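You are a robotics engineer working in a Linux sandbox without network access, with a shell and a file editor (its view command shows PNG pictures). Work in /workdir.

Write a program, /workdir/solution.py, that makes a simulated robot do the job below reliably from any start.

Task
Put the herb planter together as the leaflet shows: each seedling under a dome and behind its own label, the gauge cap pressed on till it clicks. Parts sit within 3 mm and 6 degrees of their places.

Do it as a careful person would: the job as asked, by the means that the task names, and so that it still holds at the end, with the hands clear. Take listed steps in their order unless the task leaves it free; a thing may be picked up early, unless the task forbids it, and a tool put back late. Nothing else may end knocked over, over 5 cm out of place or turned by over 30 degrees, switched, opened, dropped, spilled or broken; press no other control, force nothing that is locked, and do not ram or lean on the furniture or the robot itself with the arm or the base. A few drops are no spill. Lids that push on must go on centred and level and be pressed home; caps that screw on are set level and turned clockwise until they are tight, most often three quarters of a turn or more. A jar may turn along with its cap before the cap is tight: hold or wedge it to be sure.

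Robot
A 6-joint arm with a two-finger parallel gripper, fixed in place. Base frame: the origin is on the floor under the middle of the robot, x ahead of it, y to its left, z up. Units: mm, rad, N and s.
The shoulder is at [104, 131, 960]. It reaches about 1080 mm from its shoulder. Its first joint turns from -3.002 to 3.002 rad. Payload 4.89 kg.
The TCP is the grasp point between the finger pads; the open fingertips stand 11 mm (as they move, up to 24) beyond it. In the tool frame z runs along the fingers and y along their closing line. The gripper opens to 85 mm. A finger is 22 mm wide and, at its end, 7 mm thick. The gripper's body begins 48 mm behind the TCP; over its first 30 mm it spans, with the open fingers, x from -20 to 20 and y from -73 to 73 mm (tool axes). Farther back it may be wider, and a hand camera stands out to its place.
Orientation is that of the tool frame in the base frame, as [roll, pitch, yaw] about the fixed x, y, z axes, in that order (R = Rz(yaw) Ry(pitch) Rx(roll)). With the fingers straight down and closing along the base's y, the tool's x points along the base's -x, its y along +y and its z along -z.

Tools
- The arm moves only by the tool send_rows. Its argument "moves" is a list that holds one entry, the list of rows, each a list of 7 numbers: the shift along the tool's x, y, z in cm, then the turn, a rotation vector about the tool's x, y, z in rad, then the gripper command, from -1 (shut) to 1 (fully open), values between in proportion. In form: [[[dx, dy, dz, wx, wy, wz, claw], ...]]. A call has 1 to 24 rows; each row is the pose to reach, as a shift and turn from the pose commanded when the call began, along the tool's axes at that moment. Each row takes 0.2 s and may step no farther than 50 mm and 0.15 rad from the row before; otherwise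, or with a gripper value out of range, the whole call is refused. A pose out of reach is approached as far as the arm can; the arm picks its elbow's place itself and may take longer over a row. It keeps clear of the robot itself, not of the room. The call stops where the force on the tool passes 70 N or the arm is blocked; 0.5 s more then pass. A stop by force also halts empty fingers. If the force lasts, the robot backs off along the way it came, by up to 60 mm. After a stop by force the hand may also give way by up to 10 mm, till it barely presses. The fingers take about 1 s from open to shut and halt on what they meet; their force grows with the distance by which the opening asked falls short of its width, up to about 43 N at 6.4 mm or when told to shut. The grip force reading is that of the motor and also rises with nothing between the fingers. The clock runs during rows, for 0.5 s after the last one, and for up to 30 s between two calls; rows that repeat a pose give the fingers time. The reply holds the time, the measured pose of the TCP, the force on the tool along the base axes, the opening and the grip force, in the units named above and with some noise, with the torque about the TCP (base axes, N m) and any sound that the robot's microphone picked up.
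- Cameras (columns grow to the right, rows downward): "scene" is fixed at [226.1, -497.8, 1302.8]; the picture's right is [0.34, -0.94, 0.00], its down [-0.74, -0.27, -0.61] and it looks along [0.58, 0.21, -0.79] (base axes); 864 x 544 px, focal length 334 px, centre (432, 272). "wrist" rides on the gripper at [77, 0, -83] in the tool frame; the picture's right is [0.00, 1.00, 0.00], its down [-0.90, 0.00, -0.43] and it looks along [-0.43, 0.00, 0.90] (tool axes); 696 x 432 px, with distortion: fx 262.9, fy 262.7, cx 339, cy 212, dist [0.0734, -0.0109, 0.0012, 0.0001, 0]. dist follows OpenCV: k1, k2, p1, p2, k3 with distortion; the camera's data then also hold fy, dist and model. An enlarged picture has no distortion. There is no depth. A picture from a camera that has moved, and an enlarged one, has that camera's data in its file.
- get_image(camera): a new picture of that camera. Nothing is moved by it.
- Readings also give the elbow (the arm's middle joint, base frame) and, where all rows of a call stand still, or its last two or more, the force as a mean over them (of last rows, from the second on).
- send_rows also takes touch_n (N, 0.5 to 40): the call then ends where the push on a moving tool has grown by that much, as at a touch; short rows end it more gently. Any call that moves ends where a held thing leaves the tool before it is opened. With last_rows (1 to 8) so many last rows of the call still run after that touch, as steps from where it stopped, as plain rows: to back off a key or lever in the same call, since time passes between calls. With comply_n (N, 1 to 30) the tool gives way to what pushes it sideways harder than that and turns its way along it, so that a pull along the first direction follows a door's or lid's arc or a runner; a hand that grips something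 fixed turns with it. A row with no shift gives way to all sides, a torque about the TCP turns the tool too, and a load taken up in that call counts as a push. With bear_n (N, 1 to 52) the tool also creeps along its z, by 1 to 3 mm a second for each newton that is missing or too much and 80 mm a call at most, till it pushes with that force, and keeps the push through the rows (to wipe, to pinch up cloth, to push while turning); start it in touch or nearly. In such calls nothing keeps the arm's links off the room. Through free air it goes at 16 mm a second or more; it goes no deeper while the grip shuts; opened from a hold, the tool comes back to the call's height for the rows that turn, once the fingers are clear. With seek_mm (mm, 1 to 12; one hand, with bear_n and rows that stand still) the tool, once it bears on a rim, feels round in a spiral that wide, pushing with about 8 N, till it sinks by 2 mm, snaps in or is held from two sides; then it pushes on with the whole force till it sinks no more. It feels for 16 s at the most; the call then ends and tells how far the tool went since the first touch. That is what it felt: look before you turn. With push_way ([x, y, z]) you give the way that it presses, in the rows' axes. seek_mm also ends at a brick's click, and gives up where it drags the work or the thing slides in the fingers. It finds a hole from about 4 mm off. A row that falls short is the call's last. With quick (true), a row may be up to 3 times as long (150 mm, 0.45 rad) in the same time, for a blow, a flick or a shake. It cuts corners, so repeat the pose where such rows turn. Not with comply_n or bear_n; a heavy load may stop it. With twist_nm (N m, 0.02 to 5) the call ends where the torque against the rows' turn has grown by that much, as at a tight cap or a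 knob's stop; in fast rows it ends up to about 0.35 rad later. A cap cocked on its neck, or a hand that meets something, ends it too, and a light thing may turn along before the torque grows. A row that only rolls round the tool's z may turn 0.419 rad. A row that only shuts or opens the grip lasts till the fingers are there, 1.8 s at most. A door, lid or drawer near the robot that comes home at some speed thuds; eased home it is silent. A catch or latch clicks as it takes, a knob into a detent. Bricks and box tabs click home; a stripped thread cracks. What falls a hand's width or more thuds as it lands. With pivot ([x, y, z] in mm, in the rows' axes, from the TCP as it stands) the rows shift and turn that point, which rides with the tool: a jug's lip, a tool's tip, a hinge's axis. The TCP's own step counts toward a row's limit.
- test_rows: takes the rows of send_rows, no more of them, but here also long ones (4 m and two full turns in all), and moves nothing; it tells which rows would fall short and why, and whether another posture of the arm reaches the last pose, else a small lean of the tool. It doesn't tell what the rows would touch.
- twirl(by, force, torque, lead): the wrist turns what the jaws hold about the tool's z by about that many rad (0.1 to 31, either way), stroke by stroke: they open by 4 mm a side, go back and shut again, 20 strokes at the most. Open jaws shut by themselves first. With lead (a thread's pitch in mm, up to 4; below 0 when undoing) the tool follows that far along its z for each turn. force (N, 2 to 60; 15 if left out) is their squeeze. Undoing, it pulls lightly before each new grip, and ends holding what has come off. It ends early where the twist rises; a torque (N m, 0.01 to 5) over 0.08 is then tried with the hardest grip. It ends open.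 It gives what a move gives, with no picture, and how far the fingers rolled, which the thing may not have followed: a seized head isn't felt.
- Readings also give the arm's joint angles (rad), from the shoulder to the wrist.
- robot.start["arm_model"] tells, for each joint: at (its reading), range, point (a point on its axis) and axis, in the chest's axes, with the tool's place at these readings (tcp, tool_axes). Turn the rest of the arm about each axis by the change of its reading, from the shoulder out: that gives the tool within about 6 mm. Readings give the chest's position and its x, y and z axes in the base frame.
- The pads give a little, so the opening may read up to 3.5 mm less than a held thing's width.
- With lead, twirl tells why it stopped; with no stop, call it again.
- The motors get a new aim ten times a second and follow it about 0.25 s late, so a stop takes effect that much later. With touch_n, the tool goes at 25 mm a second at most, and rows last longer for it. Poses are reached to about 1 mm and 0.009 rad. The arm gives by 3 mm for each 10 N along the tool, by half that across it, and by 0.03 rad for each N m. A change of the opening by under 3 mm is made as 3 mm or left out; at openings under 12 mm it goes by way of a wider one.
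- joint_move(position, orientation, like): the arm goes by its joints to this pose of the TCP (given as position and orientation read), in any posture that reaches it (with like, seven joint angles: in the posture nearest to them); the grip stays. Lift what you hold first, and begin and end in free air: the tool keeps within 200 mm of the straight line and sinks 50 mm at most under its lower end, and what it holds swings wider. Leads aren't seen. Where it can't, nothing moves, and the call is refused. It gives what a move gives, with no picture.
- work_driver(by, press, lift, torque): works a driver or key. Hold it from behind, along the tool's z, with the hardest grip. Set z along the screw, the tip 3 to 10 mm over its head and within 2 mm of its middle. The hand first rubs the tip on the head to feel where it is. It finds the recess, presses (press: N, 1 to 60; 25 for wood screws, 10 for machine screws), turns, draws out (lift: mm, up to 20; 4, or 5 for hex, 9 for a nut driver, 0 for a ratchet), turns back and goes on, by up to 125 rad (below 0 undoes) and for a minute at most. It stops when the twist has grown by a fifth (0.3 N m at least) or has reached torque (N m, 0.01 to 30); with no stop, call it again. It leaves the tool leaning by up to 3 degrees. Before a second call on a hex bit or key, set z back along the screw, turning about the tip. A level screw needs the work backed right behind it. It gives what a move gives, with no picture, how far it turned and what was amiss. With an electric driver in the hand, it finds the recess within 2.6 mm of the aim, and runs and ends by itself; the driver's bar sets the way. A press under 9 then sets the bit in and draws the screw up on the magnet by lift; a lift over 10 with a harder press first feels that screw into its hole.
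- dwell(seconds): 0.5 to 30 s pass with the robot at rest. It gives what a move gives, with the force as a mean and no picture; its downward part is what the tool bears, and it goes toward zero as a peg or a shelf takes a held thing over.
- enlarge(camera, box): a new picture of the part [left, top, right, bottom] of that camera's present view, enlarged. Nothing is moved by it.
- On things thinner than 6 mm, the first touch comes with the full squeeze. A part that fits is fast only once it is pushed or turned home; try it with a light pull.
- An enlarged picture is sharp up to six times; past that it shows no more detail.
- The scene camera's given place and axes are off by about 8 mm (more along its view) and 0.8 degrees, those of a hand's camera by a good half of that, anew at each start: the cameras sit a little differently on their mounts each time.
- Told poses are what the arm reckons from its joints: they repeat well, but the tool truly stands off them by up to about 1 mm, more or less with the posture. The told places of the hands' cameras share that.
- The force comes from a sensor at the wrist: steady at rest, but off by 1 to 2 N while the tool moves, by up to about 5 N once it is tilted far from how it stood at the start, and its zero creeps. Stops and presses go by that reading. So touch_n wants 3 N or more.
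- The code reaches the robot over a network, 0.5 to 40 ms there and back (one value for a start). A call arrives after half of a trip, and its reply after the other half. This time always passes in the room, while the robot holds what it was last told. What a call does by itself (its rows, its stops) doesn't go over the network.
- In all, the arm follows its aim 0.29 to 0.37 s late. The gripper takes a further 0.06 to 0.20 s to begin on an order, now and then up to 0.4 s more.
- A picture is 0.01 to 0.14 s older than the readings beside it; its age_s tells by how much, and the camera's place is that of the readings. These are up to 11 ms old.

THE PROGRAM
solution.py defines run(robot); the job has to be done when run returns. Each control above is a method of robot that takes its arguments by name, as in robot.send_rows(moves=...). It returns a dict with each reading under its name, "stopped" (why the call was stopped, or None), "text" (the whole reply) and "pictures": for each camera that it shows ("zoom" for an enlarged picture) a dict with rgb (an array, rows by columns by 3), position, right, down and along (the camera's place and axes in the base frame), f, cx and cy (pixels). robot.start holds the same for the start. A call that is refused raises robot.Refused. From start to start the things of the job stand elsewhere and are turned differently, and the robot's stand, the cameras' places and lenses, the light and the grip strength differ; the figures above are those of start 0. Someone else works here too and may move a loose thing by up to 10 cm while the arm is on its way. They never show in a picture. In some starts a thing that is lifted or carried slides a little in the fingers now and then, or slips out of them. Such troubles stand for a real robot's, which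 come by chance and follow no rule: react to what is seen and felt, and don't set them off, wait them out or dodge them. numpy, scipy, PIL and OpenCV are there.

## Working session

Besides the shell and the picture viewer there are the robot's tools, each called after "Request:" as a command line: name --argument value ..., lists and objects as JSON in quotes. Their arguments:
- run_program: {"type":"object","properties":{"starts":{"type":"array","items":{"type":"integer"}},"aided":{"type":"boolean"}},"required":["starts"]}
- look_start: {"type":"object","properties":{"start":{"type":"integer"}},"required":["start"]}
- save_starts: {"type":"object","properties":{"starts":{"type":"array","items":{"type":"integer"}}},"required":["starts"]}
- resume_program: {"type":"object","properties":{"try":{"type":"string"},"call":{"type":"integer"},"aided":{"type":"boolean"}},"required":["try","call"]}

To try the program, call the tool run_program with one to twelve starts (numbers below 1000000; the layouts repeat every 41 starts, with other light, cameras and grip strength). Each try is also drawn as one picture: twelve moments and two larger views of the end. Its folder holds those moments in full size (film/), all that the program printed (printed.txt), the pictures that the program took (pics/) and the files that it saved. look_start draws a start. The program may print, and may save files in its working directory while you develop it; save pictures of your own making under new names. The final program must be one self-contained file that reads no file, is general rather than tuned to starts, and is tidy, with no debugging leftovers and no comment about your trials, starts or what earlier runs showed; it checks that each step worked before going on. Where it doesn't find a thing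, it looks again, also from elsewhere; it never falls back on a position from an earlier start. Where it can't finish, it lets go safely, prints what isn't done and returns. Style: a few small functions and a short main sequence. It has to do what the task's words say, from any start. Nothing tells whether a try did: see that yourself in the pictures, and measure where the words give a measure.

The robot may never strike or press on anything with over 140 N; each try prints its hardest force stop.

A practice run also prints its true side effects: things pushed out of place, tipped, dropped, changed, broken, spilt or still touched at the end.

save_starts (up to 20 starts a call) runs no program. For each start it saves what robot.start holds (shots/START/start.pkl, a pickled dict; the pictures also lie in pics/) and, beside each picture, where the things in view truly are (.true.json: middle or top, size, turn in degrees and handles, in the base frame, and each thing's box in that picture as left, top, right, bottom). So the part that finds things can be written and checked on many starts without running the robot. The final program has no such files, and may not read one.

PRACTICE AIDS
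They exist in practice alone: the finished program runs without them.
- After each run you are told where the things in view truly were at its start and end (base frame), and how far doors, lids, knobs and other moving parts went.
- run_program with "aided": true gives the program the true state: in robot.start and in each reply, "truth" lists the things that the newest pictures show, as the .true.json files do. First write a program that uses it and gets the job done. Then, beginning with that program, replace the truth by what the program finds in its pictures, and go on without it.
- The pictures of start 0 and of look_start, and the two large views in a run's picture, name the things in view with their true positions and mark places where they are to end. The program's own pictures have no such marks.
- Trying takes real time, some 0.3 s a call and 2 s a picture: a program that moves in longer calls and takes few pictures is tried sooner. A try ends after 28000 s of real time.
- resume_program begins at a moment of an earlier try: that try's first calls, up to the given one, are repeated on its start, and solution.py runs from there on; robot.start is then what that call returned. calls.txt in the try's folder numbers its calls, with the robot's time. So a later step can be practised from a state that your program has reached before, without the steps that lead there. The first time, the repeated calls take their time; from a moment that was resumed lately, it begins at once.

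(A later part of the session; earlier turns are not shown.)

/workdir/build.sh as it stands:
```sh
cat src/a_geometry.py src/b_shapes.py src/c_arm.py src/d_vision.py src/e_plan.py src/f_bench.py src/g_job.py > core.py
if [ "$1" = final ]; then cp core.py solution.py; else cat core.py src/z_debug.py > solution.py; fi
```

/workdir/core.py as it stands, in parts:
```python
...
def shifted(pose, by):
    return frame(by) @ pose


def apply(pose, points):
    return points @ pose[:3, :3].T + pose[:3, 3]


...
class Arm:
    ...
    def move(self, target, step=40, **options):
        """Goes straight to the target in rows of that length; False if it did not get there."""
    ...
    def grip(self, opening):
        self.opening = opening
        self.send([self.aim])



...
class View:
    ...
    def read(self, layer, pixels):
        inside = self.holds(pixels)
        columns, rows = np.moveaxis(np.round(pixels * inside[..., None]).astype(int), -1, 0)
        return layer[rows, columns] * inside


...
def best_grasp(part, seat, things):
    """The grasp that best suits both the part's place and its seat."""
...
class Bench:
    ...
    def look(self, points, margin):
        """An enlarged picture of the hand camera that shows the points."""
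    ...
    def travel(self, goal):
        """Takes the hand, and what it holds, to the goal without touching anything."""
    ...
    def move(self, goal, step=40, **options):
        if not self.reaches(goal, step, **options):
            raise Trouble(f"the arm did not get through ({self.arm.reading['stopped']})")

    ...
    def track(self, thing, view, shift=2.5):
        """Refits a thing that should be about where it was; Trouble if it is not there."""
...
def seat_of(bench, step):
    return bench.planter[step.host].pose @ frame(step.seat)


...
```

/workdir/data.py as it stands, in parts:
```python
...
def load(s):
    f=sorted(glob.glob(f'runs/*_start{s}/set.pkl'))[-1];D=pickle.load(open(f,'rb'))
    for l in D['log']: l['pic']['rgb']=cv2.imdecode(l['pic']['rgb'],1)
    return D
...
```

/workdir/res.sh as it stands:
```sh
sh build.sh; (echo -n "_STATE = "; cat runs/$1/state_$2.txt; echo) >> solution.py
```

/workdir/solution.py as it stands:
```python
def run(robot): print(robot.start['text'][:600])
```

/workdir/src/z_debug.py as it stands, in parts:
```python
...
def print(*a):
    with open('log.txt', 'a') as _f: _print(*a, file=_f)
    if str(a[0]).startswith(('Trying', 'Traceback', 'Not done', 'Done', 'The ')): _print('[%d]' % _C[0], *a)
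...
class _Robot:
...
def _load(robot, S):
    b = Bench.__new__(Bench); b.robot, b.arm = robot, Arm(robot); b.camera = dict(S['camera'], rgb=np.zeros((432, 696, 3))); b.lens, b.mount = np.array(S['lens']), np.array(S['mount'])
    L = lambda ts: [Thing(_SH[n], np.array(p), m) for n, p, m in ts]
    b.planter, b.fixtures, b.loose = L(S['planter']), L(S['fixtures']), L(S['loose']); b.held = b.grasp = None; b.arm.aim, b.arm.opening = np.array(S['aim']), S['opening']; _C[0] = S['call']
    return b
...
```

```bash
cd /workdir && cat src/g_job.py src/z_debug.py
```

```text
# ---------------------------------------------------------------- the job

@dataclass
class Step:
    """A part, the earlier part that takes it, and its seat in that part's frame.

    The part hovers `hover` over its seat, meets the opening at `entry`, has `play` sideways there,
    and is let go `drop` over its seat.
    """
    shape: Shape
    host: int
    seat: tuple
    hover: float
    entry: float
    play: float
    drop: float = 0


STEPS = ([Step(DECK, 0, (0, 0, 58), 25, 11, 2.5)]
         + [Step(POT, 1, (x, HOLE_Y, -41), 66, 46, 4, drop=2) for x in POT_XS]
         + [Step(shape, 2 + k, (0, 0, 4), 60, 46, 4, drop=11) for k, shape in enumerate(SEEDLINGS)]
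         + [Step(TUBE, 1, (GAUGE_X, HOLE_Y, -52), 66, 57, 0.9), Step(FLOAT, 8, (0, 0, 5), 92, 83, 2.5),
            Step(CAP, 8, (0, 0, 81), 38, 7, 1.2)]
         + [Step(DOME, 2 + k, (0, 0, 50), 62, 8, 2) for k in range(3)]
         + [Step(shape, 1, (x, SLOT_Y, 6), 24, 14, 1.2) for x, shape in zip(POT_XS, LABELS)])


def seat_of(bench, step):
    return bench.planter[step.host].pose @ frame(step.seat)


def pick(bench, step):
    """Takes the step's part from the table."""
    arm, grip = bench.arm, step.shape.grip
    parts = [thing for thing in bench.loose if thing.shape is step.shape]
    if not parts:
        raise Trouble(f"the {step.shape.name} was not found")
    part = min(parts, key=lambda thing: norm(thing.middle - seat_of(bench, step)[:3, 3]))
    grasp = best_grasp(part, shifted(seat_of(bench, step), step.drop * Z), bench.things)
    arm.opening = grip.wide
    tips = apply(part.pose @ grasp, fingertip(grip.width) * Z)[2]
    above = apply(part.pose, part.shape.skin)[:, 2].max() + 18 - tips
    bench.travel(raised(part.pose @ grasp, (part.pose @ grasp)[2, 3] + max(above, TABLE + 135 - tips)))
    bench.track(part, bench.look(apply(part.pose, part.shape.skin), 40), shift=4)
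    bench.move(shifted(part.pose @ grasp, above * Z), step=20)
    bench.track(part, bench.look(apply(part.pose, part.shape.skin), 10))
    bench.move(shifted(part.pose @ grasp, (above - 4) * Z))
    bench.move(part.pose @ grasp, step=4, touch_n=4)
    arm.grip(grip.squeeze)
    if not grip.fits(arm.width):
        arm.grip(grip.wide)
        raise Trouble(f"the fingers missed the {step.shape.name}")
    bench.loose.remove(part)
    bench.held, bench.grasp = part, grasp
    bench.rise(48)


def measure_hold(bench, view):
    """Finds how the held part truly sits between the fingers."""
    part, tool = bench.held, bench.arm.pose
    arm_to_middle = part.middle - apply(tool, fingertip(bench.arm.width) * Z - 6 * Z)
    shifts = [tool[:3, 0], 0.3 * tool[:3, 1], 2 * Z]
    turns = [0.008 * tool[:3, 0], 0.03 * tool[:3, 1], 0.008 * tool[:3, 2]]
    spread = np.array([[*shift, 0, 0, 0] for shift in shifts] + [[*np.cross(turn, arm_to_middle), *turn] for turn in turns])
    search(part, [Sight(part, view, [])], spread, rounds=5, caution=0.04)
    refine([part], [view], [], spread)
    if part.match < 0.2:
        raise Trouble(f"the {part.shape.name} is not seen in the hand")
    bench.grasp = inv(part.pose) @ tool


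def offsets(play):
    """Places to try for an opening: its measured middle, then two rings around it."""
    return [np.zeros(3)] + [play * size * spin(2 * np.pi * k / count)[:3, 0]
                            for size, count in ((1, 6), (1.9, 10)) for k in range(count)]


def line_up(bench, step):
    """Brings the held part over its seat, measures both afresh, and returns the part's pose in the seat."""
    part, host = bench.held, bench.planter[step.host]
    cost, seating = best_seating(part.shape, bench.grasp, shifted(seat_of(bench, step), step.drop * Z), bench.things)
    if cost == np.inf:
        raise Trouble(f"the {part.shape.name} cannot be seated as it is held")
    turn = spin(heading((inv(host.pose) @ seating)[:3, 0]))
    if part.shape is DECK:  # held level, it would hide the trough
        bench.travel(seat_of(bench, step) @ frame((0, 75, 150), 30 * DEG * X) @ bench.grasp)
        bench.track(host, bench.look(apply(host.pose, host.shape.skin), 10), shift=1.5)
    bench.travel(shifted(seat_of(bench, step), step.hover * Z) @ turn @ bench.grasp)
    opening = apply(seat_of(bench, step), ring(step.entry, 25)[:, 0])
    view = bench.look(np.vstack([apply(bench.arm.pose @ inv(bench.grasp), part.shape.skin), opening]), 8)
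    measure_hold(bench, view)
    if part.shape is not DECK:
        bench.track(host, view if host.shape.round else bench.look(apply(host.pose, host.shape.skin), 10), shift=1.5)
    return seat_of(bench, step) @ turn


def lower(bench, seat, height):
    """Lowers the held part to that height over the seat, or until it touches; returns the height reached."""
    bench.reaches(shifted(seat, height * Z) @ bench.grasp, step=2, touch_n=4)
    return (bench.arm.pose @ inv(bench.grasp))[2, 3] - seat[2, 3]


def tip_on(bench, rim):
    """Hooks one edge of the held cap over the tube's rim, draws it against the tube and rights it."""
    facing = spin(heading(bench.grasp[:3, 0]))
    marks = np.array([(0, 0, 0), (2.2, 2, 10), (2.2, -2, 10), (-2, -4, 10), (-1.5, -4.5, 0)])
    way = [mark for a, b in zip(marks, marks[1:]) for mark in np.linspace(a, b, 6)[1:]]
    bench.arm.send([rim @ facing @ frame((10.3 + aside, 0, up), tilt * DEG * Y) @ frame(-10.3 * X) @ inv(facing) @ bench.grasp
                    for aside, up, tilt in way], touch_n=12)


def insert(bench, step):
    """Puts the held part into its seat, trying around the opening wherever it lands on the rim."""
    seat = line_up(bench, step)
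    bench.move(shifted(seat, (step.hover - 2) * Z) @ bench.grasp)
    for offset in offsets(step.play):
        aim = shifted(seat, offset)
        if offset.any():
            bench.move(shifted(aim, (step.entry + 4) * Z) @ bench.grasp, step=5)
        height = lower(bench, aim, step.drop or -2.5)
        if step.shape is CAP and abs(height - step.entry) < 4:
            tip_on(bench, shifted(aim, height * Z))
            height = lower(bench, aim, -2.5)
        if height < step.drop + 3:
            return seat
        bench.move(shifted(aim, max(step.entry + 4, height + 2) * Z) @ bench.grasp, step=5)
    raise Trouble(f"the {step.shape.name} does not go in")


def release(bench, seat):
    """Lets go of the part and checks that it sits in its seat."""
    part, grip = bench.held, bench.held.shape.grip
    bench.arm.grip(grip.width + grip.slack)
    part.pose, bench.held = seat, None
    bench.rise(grip.length + 50)
    bench.track(part, bench.look(apply(part.pose, part.shape.skin), 10), shift=1.5)
    bench.planter.append(part)


def press_cap(bench):
    """Presses the cap down with the shut fingers until it clicks."""
    arm, cap = bench.arm, bench.planter[-1]
    poses = [cap.pose @ frame(54 * Z) @ spin(turn * DEG) @ leaning(tilt * DEG) @ frame(-fingertip(0) * Z)
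             for tilt in (0, -10, -20) for turn in range(0, 360, 15)]
    tool = min(poses, key=lambda pose: awkwardness(pose, hull(hand(0)), bench.planter[:-2] + bench.fixtures)
               + 1e4 * (1 + pose[2, 2]))
    arm.grip(0)
    for force in 50, 60:
        bench.travel(shifted(tool, 20 * Z))
        arm.move(shifted(tool, -8 * Z), step=2, touch_n=4)
        while not arm.clicked and arm.reading["ft_force"][2] < force and arm.aim[2, 3] > tool[2, 3] - 40:
            if not arm.send([shifted(arm.aim, -1.5 * Z)] * 2):
                break
        bench.rise(90)
        if arm.clicked:
            return
    raise Trouble("the gauge cap did not click")


def do_step(bench, step):
    """Puts one part in its place; whenever something is amiss, backs off, looks again and retries."""
    for attempt in range(5):
        try:
            if attempt:
                bench.rise(max(20, TABLE + 230 - bench.arm.aim[2, 3]))
                survey(bench, [later.shape for later in STEPS[len(bench.planter) - 1 + bool(bench.held):]])
            if not bench.held:
                pick(bench, step)
            bench.arm.clicked = False
            release(bench, insert(bench, step))
            return
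        except Trouble as trouble:
            print(f"Trying again, as {trouble}.")
    raise Trouble(f"the {step.shape.name} could not be put in place")


def assemble(bench):
    for step in STEPS[len(bench.planter) - 1:]:
        do_step(bench, step)
        if step.shape is CAP:
            press_cap(bench)


def run(robot):
    bench = Bench(robot)
    calibrate(bench)
    survey(bench, [step.shape for step in STEPS])
    assemble(bench)
    print("Done.")


# ---- practice only
import time, pickle, traceback
np.set_printoptions(precision=1, suppress=True, linewidth=200)
_print = print
def print(*a):
    with open('log.txt', 'a') as _f: _print(*a, file=_f)
    if str(a[0]).startswith(('Trying', 'Traceback', 'Not done', 'Done', 'The ')): _print('[%d]' % _C[0], *a)
_N = [0]; _T = []
def _true(t):
    c = [o for o in _T if 'centre' in o and t.shape.name.split()[-1] == o['name'].split()[-1]]
    if not c: return ''
    o = min(c, key=lambda o: norm(np.array(o['centre']) - t.middle))
    return 'ERR %s %.1f tilt %s' % ((t.middle - o['centre'])[:2], t.pose[2, 3] - o['foot_top_z'][0], o['tilt'])
def _draw(view, things, others, name):
    im = np.clip(view.image, 0, 255).astype(np.uint8).copy()
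    for t in things:
        for u, v in view.pixels(apply(t.pose, Sight(t, view, others).edges[:, 0])):
            if abs(u) < 5000 and abs(v) < 5000: cv2.circle(im, (int(round(u)), int(round(v))), 1, (255, 0, 255), -1)
    _N[0] += 1; cv2.imwrite('d%03d_%s.jpg' % (_N[0], name.replace(' ', '_')), im[..., ::-1])
def _wrap(owner, name, after):
    old = getattr(owner, name) if not isinstance(owner, dict) else owner[name]
    def new(*a, **k):
        pre = after(None, None, *a, **k); t0 = time.time()
        try: r = old(*a, **k)
        except Trouble as e:
            after('err', (pre, e, time.time() - t0), *a, **k); raise
        after('ok', (pre, r, time.time() - t0), *a, **k); return r
    if isinstance(owner, dict): owner[name] = new
    else: setattr(owner, name, new)
def _track(st, x, bench, thing, view, **k):
    if st is None: return thing.pose
    print('   track', thing.shape.name, thing.pose[:3, 3], 'moved', (thing.pose - x[0])[:3, 3], 'm%.2f' % thing.match, '#%d' % (_N[0] + 1), '' if st == 'ok' else 'FAIL', _true(thing))
    _draw(view, [thing], bench.things, thing.shape.name)
_wrap(Bench, 'track', _track)
def _hold(st, x, bench, view):
    if st is None: return bench.held.pose
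    d = bench.held.pose @ inv(x[0]); R = bench.arm.pose[:3, :3]
    print('   hold foot(tool)', (bench.held.pose - x[0])[:3, 3] @ R, 'turn', turn_of(d) @ R / DEG, 'm%.2f' % bench.held.match, 'w', bench.arm.width, '#%d' % (_N[0] + 1), '' if st == 'ok' else 'FAIL', _true(bench.held))
    _draw(view, [bench.held], [], 'held')
_wrap(globals(), 'measure_hold', _hold)
def _survey(st, x, bench, *a):
    if st is None: return
    print('survey %.0fs' % x[2], 'mount', bench.mount[:3, 3], turn_of(bench.mount) * 1000)
    for t in bench.loose + bench.planter[:1]: print('  >', t.shape.name, t.middle, round(heading(t.pose[:3, 0]) / DEG), 'lying' * bool(t.pose[2, 2] < .8), '%.2f' % t.match)
_wrap(globals(), 'survey', _survey)
def _pick(st, x, bench, step):
    if st is None:
        print('PICK', step.shape.name, 'call', _C[0], 't', bench.arm.reading['time_s']); _save(bench); return
    if st == 'ok': print('   tilt %.0f roll %.2f w %.1f f %.1f' % (np.arcsin(bench.grasp[2, 0]) / DEG, posture(bench.arm.pose).roll, bench.arm.width, bench.arm.reading['finger_force']))
    else: print('   TROUBLE', x[1])
_wrap(globals(), 'pick', _pick)
def _insert(st, x, bench, step):
    if st is None: print('  INSERT call', _C[0]); return
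    if st == 'ok': print('   in at', (bench.arm.pose @ inv(bench.grasp) - x[1])[:3, 3], 'seat', x[1][:3, 3], bench.arm.reading['ft_force'])
    else: print('   TROUBLE', x[1])
_wrap(globals(), 'insert', _insert)
_C = [0]; _H = ['']; _SEEN = set()
class _Robot:
    def __init__(s, r): s.r = r; s.start = r.start; s.Refused = r.Refused
    def __getattr__(s, n):
        def f(**k):
            _C[0] += 1; r = getattr(s.r, n)(**k)
            if r['stopped']: print('      [%d] stop:' % _C[0], str(r['stopped']).replace('the force on the tool changed by as much', 'touch').replace('stopped in ', '')[:40], np.array(r['position']), r['ft_force'], r['gripper_width'])
            if r.get('truth'):
                _T[:] = r['truth']
                for o in _T:
                    if o.get('tilt', 0) > 8 and n == 'enlarge' and o['name'] != _H[0] and 'leaflet' not in o['name']:
                        key = (o['name'], tuple(np.round(np.array(o['centre']) / 8)))
                        if key not in _SEEN: _SEEN.add(key); print('      TILTED', o['name'], o['centre'], o['tilt'], o['yaw'], o['foot_top_z'])
            for l in r['text'].split('\n'):
                if 'sound' in l or 'heard' in l: print('      [%d]' % _C[0], l)
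            return r
        return f
_SH = {v.name: v for v in [TROUGH, DECK, LEAFLET, POT, TUBE, FLOAT, CAP, DOME] + SEEDLINGS + LABELS}
def _save(bench):
    L = lambda ts: [(t.shape.name, t.pose.tolist(), float(t.match)) for t in ts]
    open('state_%d.txt' % _C[0], 'w').write(repr(dict(call=_C[0], mount=bench.mount.tolist(), lens=bench.lens.tolist(), planter=L(bench.planter), fixtures=L(bench.fixtures), loose=L(bench.loose), aim=bench.arm.aim.tolist(), opening=float(bench.arm.opening),
        camera={k: np.array(bench.camera[k]).tolist() for k in ('dist', 'f', 'cx', 'cy')})))
def _load(robot, S):
    b = Bench.__new__(Bench); b.robot, b.arm = robot, Arm(robot); b.camera = dict(S['camera'], rgb=np.zeros((432, 696, 3))); b.lens, b.mount = np.array(S['lens']), np.array(S['mount'])
    L = lambda ts: [Thing(_SH[n], np.array(p), m) for n, p, m in ts]
    b.planter, b.fixtures, b.loose = L(S['planter']), L(S['fixtures']), L(S['loose']); b.held = b.grasp = None; b.arm.aim, b.arm.opening = np.array(S['aim']), S['opening']; _C[0] = S['call']
    return b
_STATE = None
_run = run
def run(robot):
    try: _run(_Robot(robot)) if _STATE is None else assemble(_load(_Robot(robot), _STATE))
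    except Exception: print(traceback.format_exc()[:10] + traceback.format_exc()[-400:])
```

View /workdir/start0/pics/000_scene.png

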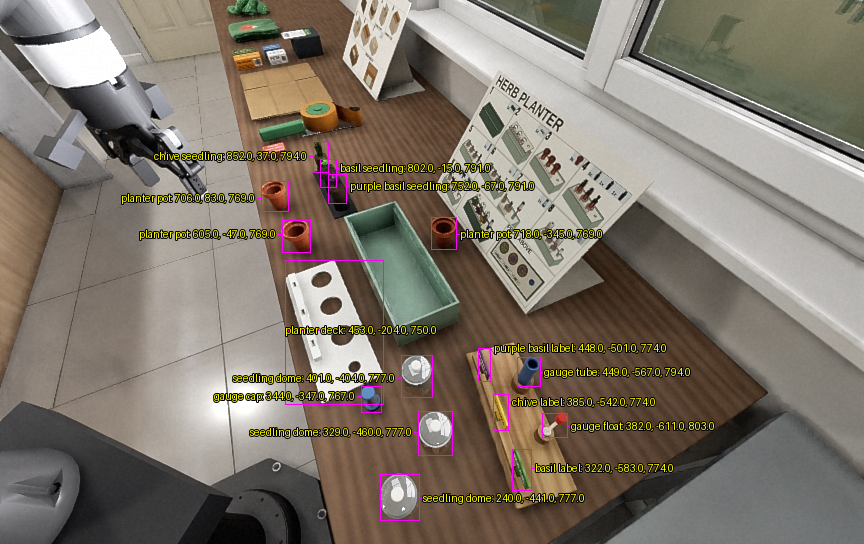

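```bash
cd /workdir && ls runs | tail -40 && cat runs/023_start6/log.txt | tail -70 && sed -n 145,195p runs/023_start6/calls.txt | cut -c1-200
```

```text
002_start1
004_start20
005_start9
006_start0
007_start0
008_start0
009_start0
010_start0
011_start1
011_start22
012_start1
012_start22
013_start0
013_start1
013_start2
013_start22
013_start3
013_start4
014_start1
015_start1
016_start1
017_start1
017_start2
017_start3
018_start1
019_start1
020_start1
021_start1
022_start1
023_start0
023_start2
023_start3
023_start4
023_start5
023_start6
024_start6
025_start6
PICK chive seedling call 183 t 308.7
   track chive seedling [ 903.4 -126.2  745. ] moved [-1.1  1.   0. ] m0.53 #33  ERR [ 0.3 -0.2] 0.0 tilt 0
   track chive seedling [ 903.2 -126.3  745. ] moved [-0.2 -0.1  0. ] m0.50 #34  ERR [ 0.1 -0.3] 0.0 tilt 0
   TROUBLE the fingers missed the chive seedling
Trying again, as the fingers missed the chive seedling.
survey 152s mount [ 0.4  0.3 -1.6] [ 4.5 -5.4  1.5]
  > gauge tube [ 459.4 -646.2  794. ] 0  0.74
  > gauge float [ 402.8 -702.1  802.6] 0  0.59
  > basil label [ 338.6 -686.7  774. ] -136  0.56
  > chive label [ 391.4 -634.2  774. ] -136  0.56
  > chive seedling [ 903.9 -127.4  792. ] 0  0.54
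  > purple basil label [ 445.8 -582.2  774. ] -135  0.54
  > dome [ 357.9 -552.7  777. ] 0  0.50
  > dome [ 454.3 -488.4  777. ] 0  0.48
  > dome [ 197.6 -506.4  777. ] 0  0.48
  > gauge cap [ 389.4 -439.8  751.7] 71 lying 0.41
  > trough [ 597.1 -357.6  774.6] -135  0.81
PICK chive seedling call 217 t 384.1
   track chive seedling [ 903.3 -126.7  745. ] moved [-0.7  0.8  0. ] m0.55 #35  ERR [ 1.2 -0.6] 0.0 tilt 0
   track chive seedling [ 903.2 -126.3  745. ] moved [-0.1  0.3  0. ] m0.47 #36  ERR [ 1.1 -0.3] 0.0 tilt 0
      [224] stop: row 1: the held thing left the tool; the [ 905.3 -127.6  813.7] [-0.9, -0.5, 0.4] 28.3
   TROUBLE the fingers missed the chive seedling
Trying again, as the fingers missed the chive seedling.
survey 122s mount [ 0.4  0.3 -1.6] [ 4.5 -5.4  1.5]
  > gauge tube [ 459.5 -646.3  794. ] 0  0.74
  > chive label [ 391.7 -634.1  774. ] -137  0.58
  > gauge float [ 402.6 -702.   802.6] 0  0.58
  > basil label [ 338.7 -686.5  774. ] -136  0.56
  > purple basil label [ 445.6 -582.2  774. ] -135  0.54
  > chive seedling [ 904.3 -127.2  792. ] 0  0.52
  > dome [ 357.8 -552.7  777. ] 0  0.51
  > dome [ 197.8 -506.4  777. ] 0  0.49
  > dome [ 454.1 -488.3  777. ] 0  0.49
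  > gauge cap [ 389.3 -439.8  751.7] 71 lying 0.42
  > trough [ 597.1 -357.6  774.6] -135  0.81
PICK chive seedling call 251 t 460.3
   track chive seedling [ 903.3 -126.6  745. ] moved [-1.   0.7  0. ] m0.55 #37  ERR [1.2 0.5] 0.0 tilt 0
   track chive seedling [ 903.  -126.5  745. ] moved [-0.3  0.   0. ] m0.43 #38  ERR [0.9 0.5] 0.0 tilt 0
      [258] stop: row 1: the held thing left the tool; the [ 905.  -127.7  814.1] [-0.4, -0.3, -0.2] 28.3
   TROUBLE the fingers missed the chive seedling
Trying again, as the fingers missed the chive seedling.
survey 164s mount [ 0.4  0.3 -1.6] [ 4.5 -5.4  1.5]
  > gauge tube [ 459.5 -646.2  794. ] 0  0.74
  > chive label [ 391.7 -633.9  774. ] -136  0.57
  > basil label [ 338.7 -686.7  774. ] -136  0.56
  > gauge float [ 402.3 -701.5  802.6] 0  0.56
  > purple basil label [ 445.3 -582.2  774. ] -134  0.55
  > chive seedling [ 904.1 -126.9  792. ] 0  0.51
  > dome [ 357.7 -552.9  777. ] 0  0.50
  > dome [ 197.7 -506.5  777. ] 0  0.49
  > dome [ 454.1 -488.7  777. ] 0  0.48
  > gauge cap [ 389.2 -439.7  751.7] 72 lying 0.41
  > trough [ 597.1 -357.6  774.6] -135  0.81
PICK chive seedling call 285 t 536.2
   track chive seedling [ 903.1 -126.6  745. ] moved [-1.1  0.3  0. ] m0.53 #39  ERR [-0.  -0.5] 0.0 tilt 0
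   track chive seedling [ 903.1 -126.6  745. ] moved [-0.  0.  0.] m0.47 #40  ERR [-0.  -0.5] 0.0 tilt 0
   TROUBLE the fingers missed the chive seedling
Trying again, as the fingers missed the chive seedling.
Traceback robot), _STATE))
         ~~~~^^^^^^^^^^^^^^^
  File "solution.py", line 1094, in run
    assemble(bench)
    ~~~~~~~~^^^^^^^
  File "solution.py", line 1085, in assemble
    do_step(bench, step)
    ~~~~~~~^^^^^^^^^^^^^
  File "solution.py", line 1080, in do_step
    raise Trouble(f"the {step.shape.name} could not be put in place")
<run_path>.Trouble: the chive seedling could not be put in place

145 255.2 s send_rows
146 256.8 s send_rows
147 257.9 s send_rows
148 260.0 s send_rows
149 260.0 s enlarge
150 264.3 s send_rows
151 264.3 s enlarge
152 265.5 s send_rows
153 265.5 s enlarge
154 266.7 s send_rows
155 270.7 s send_rows
156 272.8 s send_rows
157 274.1 s send_rows
158 277.8 s send_rows
159 282.5 s send_rows
160 283.6 s send_rows
161 283.6 s enlarge
162 285.9 s send_rows
163 285.9 s enlarge
164 288.3 s send_rows
165 288.3 s enlarge
166 290.6 s send_rows
167 290.6 s enlarge
168 292.6 s send_rows
169 292.6 s enlarge
170 294.9 s send_rows
171 294.9 s enlarge
172 297.3 s send_rows
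173 297.3 s enlarge
174 299.6 s send_rows
175 299.7 s enlarge
176 301.6 s send_rows
177 301.6 s enlarge
178 304.0 s send_rows
179 304.0 s enlarge
180 306.3 s send_rows
181 306.3 s enlarge
182 308.7 s send_rows
183 308.7 s enlarge
184 340.6 s send_rows
185 340.6 s enlarge
186 341.7 s send_rows
187 341.8 s enlarge
188 342.9 s send_rows
189 347.0 s send_rows
190 348.3 s send_rows
191 349.7 s send_rows
192 353.2 s send_rows
193 357.9 s send_rows
194 359.0 s send_rows
195 359.0 s enlarge
```

```bash
cd /workdir && cat runs/024_start6/printed.txt; cat runs/024_start6/log.txt; echo ----; cat runs/025_start6/printed.txt; echo ---; head -80 runs/023_start6/log.txt | tail -52; ls runs/024_start6 runs/025_start6; cat runs/018_start1/printed.txt | head -50
```

```text
[{'name': 'chive seedling', 'centre': [903.0, -125.0, 794.0], 'size': [33.0, 33.0, 98.0], 'yaw': -135.0, 'tilt': 0, 'foot_top_z': [745.0, 843.0]}]
36 36.3 0.0 None 36.3 0.1 [-0.7, -0.5, 0.3]
32 32.4 0.0 None 32.4 0.1 [-0.7, -0.7, 0.1]
28 30.4 8.1 stopped in row 1: the held thing left the tool; the commanded pose is now the measured one 28.3 2.3 [-0.7, -0.7, 0.7]
25 26.9 4.4 None 26.9 4.3 [-0.9, -0.5, 0.8]
[{'name': 'chive seedling', 'centre': [903.0, -126.0, 794.0], 'size': [33.0, 33.0, 98.0], 'yaw': -136.0, 'tilt': 0, 'foot_top_z': [745.0, 843.0]}]
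26.9 4.1
empty 32 32.4 0.0
empty 28 28.3 0.1
empty 25 25.3 0.1
empty 20 20.5 0.1
empty 15 15.2 0.0
empty 8 6.9 0.1
empty 0 0.0 33.1
      TILTED gauge cap [389.0, -439.0, 752.0] 94 171.0 [734.0, 770.0]
   track chive seedling [ 903.3 -126.5  745. ] moved [-0.8  0.3  0. ] m0.49 #1  ERR [ 0.2 -1.5] 0.0 tilt 0
      [157] stop: row 1: the held thing left the tool; the [ 905.6 -127.2  813.8] [-0.8, -0.4, 0.7] 30.4
----
time_s: 348.3
position: [904.9, -127.4, 814.1]
orientation: [3.14, -0.086, 2.793]
ft_force: [-0.5, -0.5, 0.5]
mean force: [-0.79, -0.35, 0.47]
torque: [0.05, -0.07, 0.01]
gripper_width: 28.3
finger_force: 1.3
joint angles: [-0.309, 1.115, 0.0, 0.668, 1.7, 1.566, 0.04]
elbow: [426.0, -108.9, 1147.0]
joints allow a turn about the tool's z of: [2.967, -2.967]
chest position: [0.1, -0.0, 959.9]
chest axes: [[1.0, 0.0, 0.0], [0.0, 1.0, 0.0], [0.0, 0.0, 1.0]]
---
   in at [-0.2 -0.2  0.2] seat [ 597.1 -357.6  798. ] [-0.2, -0.3, -0.6]
   track deck [ 597.1 -358.7  798. ] moved [ 0.1 -1.1  0. ] m0.73 #5  ERR [ 0.1 -0.7] 0.0 tilt 0
PICK pot call 56 t 108.0
   track pot [ 718.6 -135.7  740. ] moved [-0.2 -0.3  0. ] m0.76 #6  ERR [ 0.7 -1.7] 0.0 tilt 0
   track pot [ 718.3 -135.6  740. ] moved [-0.3  0.   0. ] m0.71 #7  ERR [ 0.4 -1.6] 0.0 tilt 0
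   tilt 0 roll -0.05 w 52.4 f 16.7
  INSERT call 64
   hold foot(tool) [-0.2 -0.7  1.3] turn [-0.1 -0.3 -0. ] m0.70 w 52.4 #8  ERR [ 1.3 -0.3] -0.9 tilt 0
   track deck [ 596.8 -358.3  798. ] moved [-0.4  0.3  0. ] m0.79 #9  ERR [-0.2 -0.3] 0.0 tilt 0
   in at [ 0.1 -0.   1.8] seat [ 680.5 -295.   757. ] [-0.8, -0.3, 0.1]
   track pot [ 680.1 -294.8  757. ] moved [-0.4  0.3  0. ] m0.75 #10  ERR [ 0.2 -0.7] 0.0 tilt 0
PICK pot call 75 t 138.8
   track pot [679.  -42.3 740. ] moved [-0.4 -0.1  0. ] m0.74 #11  ERR [ 0.1 -1.3] 0.0 tilt 0
   track pot [678.8 -42.3 740. ] moved [-0.2  0.1  0. ] m0.68 #12  ERR [-0.1 -1.3] 0.0 tilt 0
   tilt 0 roll 0.07 w 52.4 f 16.4
  INSERT call 83
   hold foot(tool) [-1.2 -0.   1. ] turn [-0.   0.  -0.2] m0.73 w 52.4 #13  ERR [-0.1 -2.2] -0.9 tilt 0
   track deck [ 597.1 -358.5  798. ] moved [ 0.4 -0.2  0. ] m0.73 #14  ERR [ 0.1 -0.5] 0.0 tilt 0
   in at [-0.2 -0.   1.6] seat [ 629.7 -345.9  757. ] [-0.7, 0.0, -0.3]
   track pot [ 629.7 -345.3  757. ] moved [-0.   0.7  0. ] m0.75 #15  ERR [-0.2 -1.4] 0.0 tilt 0
PICK pot call 94 t 168.9
   track pot [813.9 -38.8 740. ] moved [-0.7  0.2  0. ] m0.76 #16  ERR [ 1.1 -0.8] 0.0 tilt 0
   track pot [813.2 -38.8 740. ] moved [-0.7  0.   0. ] m0.71 #17  ERR [ 0.3 -0.8] 0.0 tilt 0
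   tilt 0 roll -0.06 w 52.0 f 15.7
  INSERT call 102
   hold foot(tool) [-1.6  0.   2. ] turn [-0.1 -0.1  0.1] m0.73 w 52.4 #18  ERR [-0.1 -1.3] -1.1 tilt 0
   track deck [ 597.3 -358.5  798. ] moved [ 0.2 -0.   0. ] m0.72 #19  ERR [ 0.3 -0.5] 0.0 tilt 0
   in at [-0.2 -0.1  2. ] seat [ 578.7 -396.6  757. ] [-0.9, 0.1, 0.4]
   track pot [ 577.8 -396.7  757. ] moved [-0.9 -0.1  0. ] m0.76 #20  ERR [-0.1 -0.8] 0.0 tilt 0
PICK basil seedling call 113 t 201.5
   track basil seedling [ 852. -177.  745.] moved [-0.7  0.   0. ] m0.49 #21  ERR [-0.1 -1. ] 0.0 tilt 0
   track basil seedling [ 851.9 -177.2  745. ] moved [-0.2 -0.1  0. ] m0.44 #22  ERR [-0.2 -1.1] 0.0 tilt 0
   tilt 5 roll -0.20 w 29.7 f 3.9
  INSERT call 121
   hold foot(tool) [-0.9  0.7 -0.5] turn [-0.8  1.7 -0.2] m0.41 w 29.7 #23  ERR [ 1.5 -1.4] 1.1 tilt 1
   track pot [ 680.  -294.9  757. ] moved [-0.1 -0.1  0. ] m0.83 #24  ERR [ 0.1 -0.8] 0.0 tilt 0
   in at [-0.3 -0.8 11.3] seat [ 680.  -294.9  761. ] [-0.9, 0.1, 0.3]
   track basil seedling [ 680.3 -294.   761. ] moved [0.3 0.8 0. ] m0.65 #25  ERR [ 0.2 -0.9] 0.0 tilt 0
PICK purple basil seedling call 131 t 231.2
   track purple basil seedling [ 800.8 -227.9  745. ] moved [-0.4 -0.5  0. ] m0.53 #26  ERR [ 0.7 -1.8] 0.0 tilt 0
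   track purple basil seedling [ 800.5 -227.5  745. ] moved [-0.3  0.4  0. ] m0.45 #27  ERR [ 0.4 -1.4] 0.0 tilt 0
   tilt 5 roll 0.05 w 29.2 f 3.5
  INSERT call 139
   hold foot(tool) [ 0.6 -0.7  2. ] turn [0.  1.2 0. ] m0.44 w 29.2 #28  ERR [ 0.6 -1. ] 1.9 tilt 0
   track pot [ 629.6 -345.5  757. ] moved [-0.1 -0.2  0. ] m0.84 #29  ERR [-0.3 -1.6] 0.0 tilt 0
   in at [-0.4 -0.1 11.3] seat [ 629.6 -345.5  761. ] [-1.0, -0.2, -0.2]
   track purple basil seedling [ 629.5 -344.8  761. ] moved [-0.2  0.7  0. ] m0.59 #30  ERR [ 0.4 -0.7] 0.0 tilt 0
PICK chive seedling call 149 t 260.0
   track chive seedling [ 903.2 -126.3  745. ] moved [-0.9  0.5  0. ] m0.55 #31  ERR [ 0.1 -1.2] 0.0 tilt 0
   track chive seedling [ 903.  -126.6  745. ] moved [-0.2 -0.2  0. ] m0.49 #32  ERR [-0.  -1.5] 0.0 tilt 0
      [156] stop: row 1: the held thing left the tool; the [ 904.7 -126.9  813.8] [-0.5, -0.5, 0.7] 28.3
   TROUBLE the fingers missed the chive seedling
runs/024_start6:
calls.txt
d001_chive_seedling.jpg
film
film.png
log.txt
pics
printed.txt
solution.py

runs/025_start6:
calls.txt
film
film.png
printed.txt
solution.py
basil seedling 28 29.7 3.9
29.7 3.8
purple basil seedling 26 28.9 6.7
28.9 6.4
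chive seedling 23 25.1 8.6
25.1 8.4
```

```bash
cd /workdir && ls shots | head -50; python3 - <<'E'
import json,glob
f=sorted(glob.glob('shots/6/pics/*scene*.true.json'))
print(f)
for o in json.load(open(f[0])) if isinstance(json.load(open(f[0])),list) else json.load(open(f[0])).items(): print(o)
E
```

```text
0
1
10
11
12
13
14
15
16
17
18
19
2
20
21
22
23
24
25
26
27
28
29
3
30
4
5
6
7
8
9
['shots/6/pics/000_scene.true.json']
('time_s', 0.0)
('things', [{'name': 'planter deck', 'centre': [500.0, -240.0, 750.0], 'size': [286.0, 106.0, 20.0], 'yaw': -130.0, 'tilt': 0, 'foot_top_z': [740.0, 760.0], 'box': [395, 167, 446, 276]}, {'name': 'planter pot', 'centre': [813.0, -38.0, 769.0], 'size': [54.0, 54.0, 58.0], 'yaw': -160.0, 'tilt': 0, 'foot_top_z': [740.0, 798.0], 'box': [458, 81, 479, 112]}, {'name': 'basil seedling', 'centre': [852.0, -176.0, 791.0], 'size': [36.0, 34.0, 92.0], 'yaw': -135.0, 'tilt': 0, 'foot_top_z': [745.0, 837.0], 'box': [510, 97, 526, 126]}, {'name': 'basil label', 'centre': [338.0, -686.0, 774.0], 'size': [46.0, 3.0, 48.0], 'yaw': -135.0, 'tilt': 0, 'foot_top_z': [750.0, 798.0], 'box': [509, 416, 515, 447]}, {'name': 'seedling dome', 'centre': [454.0, -487.0, 777.0], 'size': [47.0, 47.0, 75.0], 'yaw': -130.0, 'tilt': 0, 'foot_top_z': [740.0, 815.0], 'box': [469, 289, 496, 322]}, {'name': 'planter pot', 'centre': [679.0, -41.0, 769.0], 'size': [54.0, 54.0, 58.0], 'yaw': 158.0, 'tilt': 0, 'foot_top_z': [740.0, 798.0], 'box': [417, 106, 439, 137]}, {'name': 'purple basil seedling', 'centre': [800.0, -226.0, 791.0], 'size': [36.0, 34.0, 92.0], 'yaw': -135.0, 'tilt': 0, 'foot_top_z': [745.0, 837.0], 'box': [509, 119, 526, 148]}, {'name': 'purple basil label', 'centre': [445.0, -580.0, 774.0], 'size': [46.0, 3.0, 48.0], 'yaw': -135.0, 'tilt': 0, 'foot_top_z':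 [750.0, 798.0], 'box': [511, 329, 516, 357]}, {'name': 'seedling dome', 'centre': [358.0, -552.0, 777.0], 'size': [47.0, 47.0, 75.0], 'yaw': -159.0, 'tilt': 0, 'foot_top_z': [740.0, 815.0], 'box': [453, 347, 481, 380]}, {'name': 'planter pot', 'centre': [718.0, -134.0, 769.0], 'size': [54.0, 54.0, 58.0], 'yaw': 155.0, 'tilt': 0, 'foot_top_z': [740.0, 798.0], 'box': [454, 120, 477, 151]}, {'name': 'chive seedling', 'centre': [903.0, -125.0, 794.0], 'size': [33.0, 33.0, 98.0], 'yaw': -135.0, 'tilt': 0, 'foot_top_z': [745.0, 843.0], 'box': [511, 72, 526, 104]}, {'name': 'chive label', 'centre': [392.0, -633.0, 774.0], 'size': [46.0, 3.0, 48.0], 'yaw': -135.0, 'tilt': 0, 'foot_top_z': [750.0, 798.0], 'box': [510, 370, 515, 400]}, {'name': 'seedling dome', 'centre': [198.0, -506.0, 777.0], 'size': [47.0, 47.0, 75.0], 'yaw': -137.0, 'tilt': 0, 'foot_top_z': [740.0, 815.0], 'box': [364, 385, 396, 417]}, {'name': 'gauge tube', 'centre': [460.0, -645.0, 794.0], 'size': [20.0, 20.0, 88.0], 'yaw': -135.0, 'tilt': 0, 'foot_top_z': [750.0, 838.0], 'box': [538, 352, 560, 373]}, {'name': 'gauge float', 'centre': [403.0, -701.0, 803.0], 'size': [11.0, 11.0, 106.0], 'yaw': -135.0, 'tilt': 0, 'foot_top_z': [750.0, 856.0], 'box': [541, 405, 562, 418]}, {'name': 'gauge cap', 'centre': [389.0, -439.0, 752.0], 'size': [26.0, 26.0, 54.0], 'yaw': 171.0, 'tilt': 94, 'foot_top_z': [734.0, 770.0], 'box': [429, 296, 450, 326]}])
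```

```bash
cd /workdir && cat > exp.sh <<'E'
sh res.sh $1 $2; cat $3 >> solution.py
E
cat > tmp/e1.py <<'E'
def _to_plug(b, shape, foot=None):
    part = [t for t in b.loose if t.shape is shape][0]
    step = [s for s in STEPS if s.shape is shape][0]
    if foot: shape.grip.foot = (0, 0, foot)
    g = best_grasp(part, seat_of(b, step), b.things)
    b.arm.opening = 50
    b.travel(shifted(part.pose @ g, 70 * Z))
    b.track(part, b.look(apply(part.pose, part.shape.skin), 10))
    b.move(part.pose @ g, step=10)
    return part, g
def _g(b, w, dwell=False):
    b.arm.grip(w); r = b.arm.reading
    s = '%s: w %.1f f %.1f %s' % (w, r['gripper_width'], r['finger_force'], 'STOP' if r['stopped'] else '')
    if dwell:
        r = b.robot.dwell(seconds=1); s += ' -> %.1f %.1f' % (r['gripper_width'], r['finger_force'])
    _print(s, [l for l in r['text'].split('\n') if 'heard' in l])
def run(robot):
    b = _load(_Robot(robot), _STATE)
    part, g = _to_plug(b, SEEDLINGS[2])
    for k in range(5):
        for w in (36, 33, 30, 27):
            _g(b, w, w < 31)
        _g(b, 45)
E
sh exp.sh 023_start6 149 tmp/e1.py
```

```text
(no output)
```

Request:
resume_program --try "023_start6" --call 149

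```text
start 6: the program crashed; ended at 260 s after 0 calls; force stops 0; side effects: none; picture: runs/026_start6/film.png
truly, at the start (base frame, mm): planter deck middle [500.0, -240.0, 750.0], turned -130.0 degrees; planter pot middle [813.0, -38.0, 769.0], turned -160.0 degrees; basil seedling middle [852.0, -176.0, 791.0], turned -135.0 degrees; basil label middle [338.0, -686.0, 774.0], turned -135.0 degrees; seedling dome middle [454.0, -487.0, 777.0], turned -130.0 degrees; planter pot middle [679.0, -41.0, 769.0], turned 158.0 degrees; purple basil seedling middle [800.0, -226.0, 791.0], turned -135.0 degrees; purple basil label middle [445.0, -580.0, 774.0], turned -135.0 degrees; seedling dome middle [358.0, -552.0, 777.0], turned -159.0 degrees; planter pot middle [718.0, -134.0, 769.0], turned 155.0 degrees; chive seedling middle [903.0, -125.0, 794.0], turned -135.0 degrees; chive label middle [392.0, -633.0, 774.0], turned -135.0 degrees; seedling dome middle [198.0, -506.0, 777.0], turned -137.0 degrees; gauge tube middle [460.0, -645.0, 794.0], turned -135.0 degrees; gauge float middle [403.0, -701.0, 803.0], turned -135.0 degrees; gauge cap middle [389.0, -439.0, 752.0], turned 171.0 degrees
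truly, at the end (base frame, mm): planter deck middle [597.0, -358.0, 808.0], turned -135.0 degrees; planter pot middle [578.0, -396.0, 786.0], turned 135.0 degrees; basil seedling middle [680.0, -293.0, 807.0], turned -160.0 degrees; basil label middle [338.0, -686.0, 774.0], turned -135.0 degrees; seedling dome middle [454.0, -487.0, 777.0], turned -130.0 degrees; planter pot middle [629.0, -344.0, 786.0], turned 92.0 degrees; purple basil seedling middle [629.0, -344.0, 807.0], turned -156.0 degrees; purple basil label middle [445.0, -580.0, 774.0], turned -135.0 degrees; seedling dome middle [358.0, -552.0, 777.0], turned -159.0 degrees; planter pot middle [680.0, -294.0, 786.0], turned 170.0 degrees; chive label middle [392.0, -633.0, 774.0], turned -135.0 degrees; seedling dome middle [198.0, -506.0, 777.0], turned -137.0 degrees; gauge tube middle [460.0, -645.0, 794.0], turned -135.0 degrees; gauge float middle [403.0, -701.0, 803.0], turned -135.0 degrees; gauge cap middle [389.0, -439.0, 752.0], turned 171.0 degrees; planter trough middle [597.0, -356.0, 775.0], turned -135.0 degrees
Traceback (most recent call last):
  File "solution.py", line 1205, in run
    part, g = _to_plug(b, SEEDLINGS[2])
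              ~~~~~~~~^^^^^^^^^^^^^^^^^
  File "solution.py", line 1191, in _to_plug
    g = best_grasp(part, seat_of(b, step), b.things)
  File "solution.py", line 714, in best_grasp
    raise Trouble(f"no grasp reaches the {part.shape.name}")
<run_path>.Trouble: no grasp reaches the chive seedling
```

```bash
cd /workdir && sed -i 's/best_grasp(part, seat_of(b, step), b.things)/best_grasp(part, shifted(seat_of(b, step), step.drop * Z), b.things)/' tmp/e1.py && sh exp.sh 023_start6 149 tmp/e1.py
```

```text
(no output)
```

Request:
resume_program --try "023_start6" --call 149

```text
start 6: the program ran to its end; ended at 316 s after 39 calls; force stops 0; side effects: none; picture: runs/027_start6/film.png
truly, at the start (base frame, mm): planter deck middle [500.0, -240.0, 750.0], turned -130.0 degrees; planter pot middle [813.0, -38.0, 769.0], turned -160.0 degrees; basil seedling middle [852.0, -176.0, 791.0], turned -135.0 degrees; basil label middle [338.0, -686.0, 774.0], turned -135.0 degrees; seedling dome middle [454.0, -487.0, 777.0], turned -130.0 degrees; planter pot middle [679.0, -41.0, 769.0], turned 158.0 degrees; purple basil seedling middle [800.0, -226.0, 791.0], turned -135.0 degrees; purple basil label middle [445.0, -580.0, 774.0], turned -135.0 degrees; seedling dome middle [358.0, -552.0, 777.0], turned -159.0 degrees; planter pot middle [718.0, -134.0, 769.0], turned 155.0 degrees; chive seedling middle [903.0, -125.0, 794.0], turned -135.0 degrees; chive label middle [392.0, -633.0, 774.0], turned -135.0 degrees; seedling dome middle [198.0, -506.0, 777.0], turned -137.0 degrees; gauge tube middle [460.0, -645.0, 794.0], turned -135.0 degrees; gauge float middle [403.0, -701.0, 803.0], turned -135.0 degrees; gauge cap middle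 [389.0, -439.0, 752.0], turned 171.0 degrees
truly, at the end (base frame, mm): planter deck middle [597.0, -358.0, 808.0], turned -135.0 degrees; planter pot middle [578.0, -396.0, 786.0], turned 135.0 degrees; basil seedling middle [680.0, -293.0, 807.0], turned -160.0 degrees; basil label middle [338.0, -686.0, 774.0], turned -135.0 degrees; seedling dome middle [454.0, -487.0, 777.0], turned -130.0 degrees; planter pot middle [629.0, -344.0, 786.0], turned 92.0 degrees; purple basil seedling middle [629.0, -344.0, 807.0], turned -156.0 degrees; purple basil label middle [445.0, -580.0, 774.0], turned -135.0 degrees; seedling dome middle [358.0, -552.0, 777.0], turned -159.0 degrees; planter pot middle [680.0, -294.0, 786.0], turned 170.0 degrees; chive seedling middle [903.0, -125.0, 794.0], turned -137.0 degrees; chive label middle [392.0, -633.0, 774.0], turned -135.0 degrees; seedling dome middle [198.0, -506.0, 777.0], turned -137.0 degrees; gauge tube middle [460.0, -645.0, 794.0], turned -135.0 degrees; gauge float middle [403.0, -701.0, 803.0], turned -135.0 degrees; gauge cap middle [389.0, -439.0, 752.0], turned 171.0 degrees
36: w 36.3 f 0.0  []
33: w 33.6 f 0.1  []
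30: w 30.8 f 0.5 STOP -> 30.4 0.8 []
27: w 27.6 f 3.6  -> 27.6 3.4 []
45: w 45.3 f 0.1  []
36: w 36.3 f 0.0  []
33: w 33.1 f 0.2  []
30: w 30.4 f 1.4  -> 30.4 0.1 []
27: w 27.6 f 2.9  -> 27.6 3.4 []
45: w 45.3 f 0.2  []
36: w 36.3 f 0.1  []
33: w 33.1 f 0.1  []
30: w 30.4 f 0.5  -> 30.4 0.4 []
27: w 27.6 f 3.2  -> 27.6 3.4 []
45: w 45.3 f 0.1  []
36: w 36.3 f 0.0  []
33: w 33.1 f 0.0  []
30: w 30.4 f 1.1  -> 30.4 0.5 []
27: w 27.6 f 2.8  -> 27.6 3.0 []
45: w 45.5 f 0.0  []
36: w 36.3 f 0.2  []
33: w 33.6 f 0.0  []
30: w 30.4 f 0.1 STOP -> 30.8 1.1 []
27: w 27.1 f 1.7  -> 27.6 1.8 []
45: w 45.3 f 0.0  []
```

```bash
cd /workdir && python3 - <<'E'
s=open('tmp/e1.py').read()
s=s[:s.index('    for k in range(5)')]+'''    for w in (36, 33, 30, 27, 24, 21):
        _g(b, w, w < 31)
    _g(b, 45)
'''
open('tmp/e2.py','w').write(s)
E
sh exp.sh 023_start6 149 tmp/e2.py
```

```text
(no output)
```

Request:
resume_program --try "023_start6" --call 149

```text
start 6: the program ran to its end; ended at 282 s after 15 calls; force stops 0; side effects: none; picture: runs/028_start6/film.png
truly, at the start (base frame, mm): planter deck middle [500.0, -240.0, 750.0], turned -130.0 degrees; planter pot middle [813.0, -38.0, 769.0], turned -160.0 degrees; basil seedling middle [852.0, -176.0, 791.0], turned -135.0 degrees; basil label middle [338.0, -686.0, 774.0], turned -135.0 degrees; seedling dome middle [454.0, -487.0, 777.0], turned -130.0 degrees; planter pot middle [679.0, -41.0, 769.0], turned 158.0 degrees; purple basil seedling middle [800.0, -226.0, 791.0], turned -135.0 degrees; purple basil label middle [445.0, -580.0, 774.0], turned -135.0 degrees; seedling dome middle [358.0, -552.0, 777.0], turned -159.0 degrees; planter pot middle [718.0, -134.0, 769.0],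 turned 155.0 degrees; chive seedling middle [903.0, -125.0, 794.0], turned -135.0 degrees; chive label middle [392.0, -633.0, 774.0], turned -135.0 degrees; seedling dome middle [198.0, -506.0, 777.0], turned -137.0 degrees; gauge tube middle [460.0, -645.0, 794.0], turned -135.0 degrees; gauge float middle [403.0, -701.0, 803.0], turned -135.0 degrees; gauge cap middle [389.0, -439.0, 752.0], turned 171.0 degrees
truly, at the end (base frame, mm): planter deck middle [597.0, -358.0, 808.0], turned -135.0 degrees; planter pot middle [578.0, -396.0, 786.0], turned 135.0 degrees; basil seedling middle [680.0, -293.0, 807.0], turned -160.0 degrees; basil label middle [338.0, -686.0, 774.0], turned -135.0 degrees; seedling dome middle [454.0, -487.0, 777.0], turned -130.0 degrees; planter pot middle [629.0, -344.0, 786.0], turned 92.0 degrees; purple basil seedling middle [629.0, -344.0, 807.0], turned -156.0 degrees; purple basil label middle [445.0, -580.0, 774.0], turned -135.0 degrees; seedling dome middle [358.0, -552.0, 777.0], turned -159.0 degrees; planter pot middle [680.0, -294.0, 786.0], turned 170.0 degrees; chive seedling middle [903.0, -126.0, 794.0], turned -136.0 degrees; chive label middle [392.0, -633.0, 774.0], turned -135.0 degrees; seedling dome middle [198.0, -506.0, 777.0], turned -137.0 degrees; gauge tube middle [460.0, -645.0, 794.0], turned -135.0 degrees; gauge float middle [403.0, -701.0, 803.0], turned -135.0 degrees; gauge cap middle [389.0, -439.0, 752.0], turned 171.0 degrees
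36: w 36.3 f 0.0  []
33: w 33.6 f 0.1  []
30: w 30.8 f 0.5 STOP -> 30.4 0.4 []
27: w 27.6 f 3.0  -> 27.6 3.0 []
24: w 26.0 f 6.2  -> 26.0 6.0 []
21: w 23.7 f 9.7  -> 23.7 10.1 []
45: w 44.9 f 0.0  []
```

```bash
cd /workdir && python3 - <<'E'
s=open('tmp/e1.py').read()
s=s[:s.index('    for k in range(5)')]+'''    for w in (28, 50, 28, 50):
        _g(b, w, w < 31)
'''
open('tmp/e2.py','w').write(s)
E
sh exp.sh 023_start6 149 tmp/e2.py
```

```text
(no output)
```

Request:
resume_program --try "023_start6" --call 149

```text
start 6: the program ran to its end; ended at 277 s after 10 calls; force stops 0; side effects: planter herb3 broken; picture: runs/029_start6/film.png
truly, at the start (base frame, mm): planter deck middle [500.0, -240.0, 750.0], turned -130.0 degrees; planter pot middle [813.0, -38.0, 769.0], turned -160.0 degrees; basil seedling middle [852.0, -176.0, 791.0], turned -135.0 degrees; basil label middle [338.0, -686.0, 774.0], turned -135.0 degrees; seedling dome middle [454.0, -487.0, 777.0], turned -130.0 degrees; planter pot middle [679.0, -41.0, 769.0], turned 158.0 degrees; purple basil seedling middle [800.0, -226.0, 791.0], turned -135.0 degrees; purple basil label middle [445.0, -580.0, 774.0], turned -135.0 degrees; seedling dome middle [358.0, -552.0, 777.0], turned -159.0 degrees; planter pot middle [718.0, -134.0, 769.0], turned 155.0 degrees; chive seedling middle [903.0, -125.0, 794.0], turned -135.0 degrees; chive label middle [392.0, -633.0, 774.0], turned -135.0 degrees; seedling dome middle [198.0, -506.0, 777.0], turned -137.0 degrees; gauge tube middle [460.0, -645.0, 794.0], turned -135.0 degrees; gauge float middle [403.0, -701.0, 803.0], turned -135.0 degrees; gauge cap middle [389.0, -439.0, 752.0], turned 171.0 degrees
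truly, at the end (base frame, mm): planter deck middle [597.0, -358.0, 808.0], turned -135.0 degrees; planter pot middle [578.0, -396.0, 786.0], turned 135.0 degrees; basil seedling middle [680.0, -293.0, 807.0], turned -160.0 degrees; basil label middle [338.0, -686.0, 774.0], turned -135.0 degrees; seedling dome middle [454.0, -487.0, 777.0], turned -130.0 degrees; planter pot middle [629.0, -344.0, 786.0], turned 92.0 degrees; purple basil seedling middle [629.0, -344.0, 807.0], turned -156.0 degrees; purple basil label middle [445.0, -580.0, 774.0], turned -135.0 degrees; seedling dome middle [358.0, -552.0, 777.0], turned -159.0 degrees; planter pot middle [680.0, -294.0, 786.0], turned 170.0 degrees; chive seedling middle [903.0, -126.0, 794.0], turned -136.0 degrees; chive label middle [392.0, -633.0, 774.0], turned -135.0 degrees; seedling dome middle [198.0, -506.0, 777.0], turned -137.0 degrees; gauge tube middle [460.0, -645.0, 794.0], turned -135.0 degrees; gauge float middle [403.0, -701.0, 803.0], turned -135.0 degrees; gauge cap middle [389.0, -439.0, 752.0], turned 171.0 degrees
28: w 28.3 f 0.4 STOP -> 28.3 1.0 []
50: w 49.9 f 0.0  []
28: w 28.3 f 1.0  -> 28.3 0.8 []
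50: w 50.4 f 0.1  []
```

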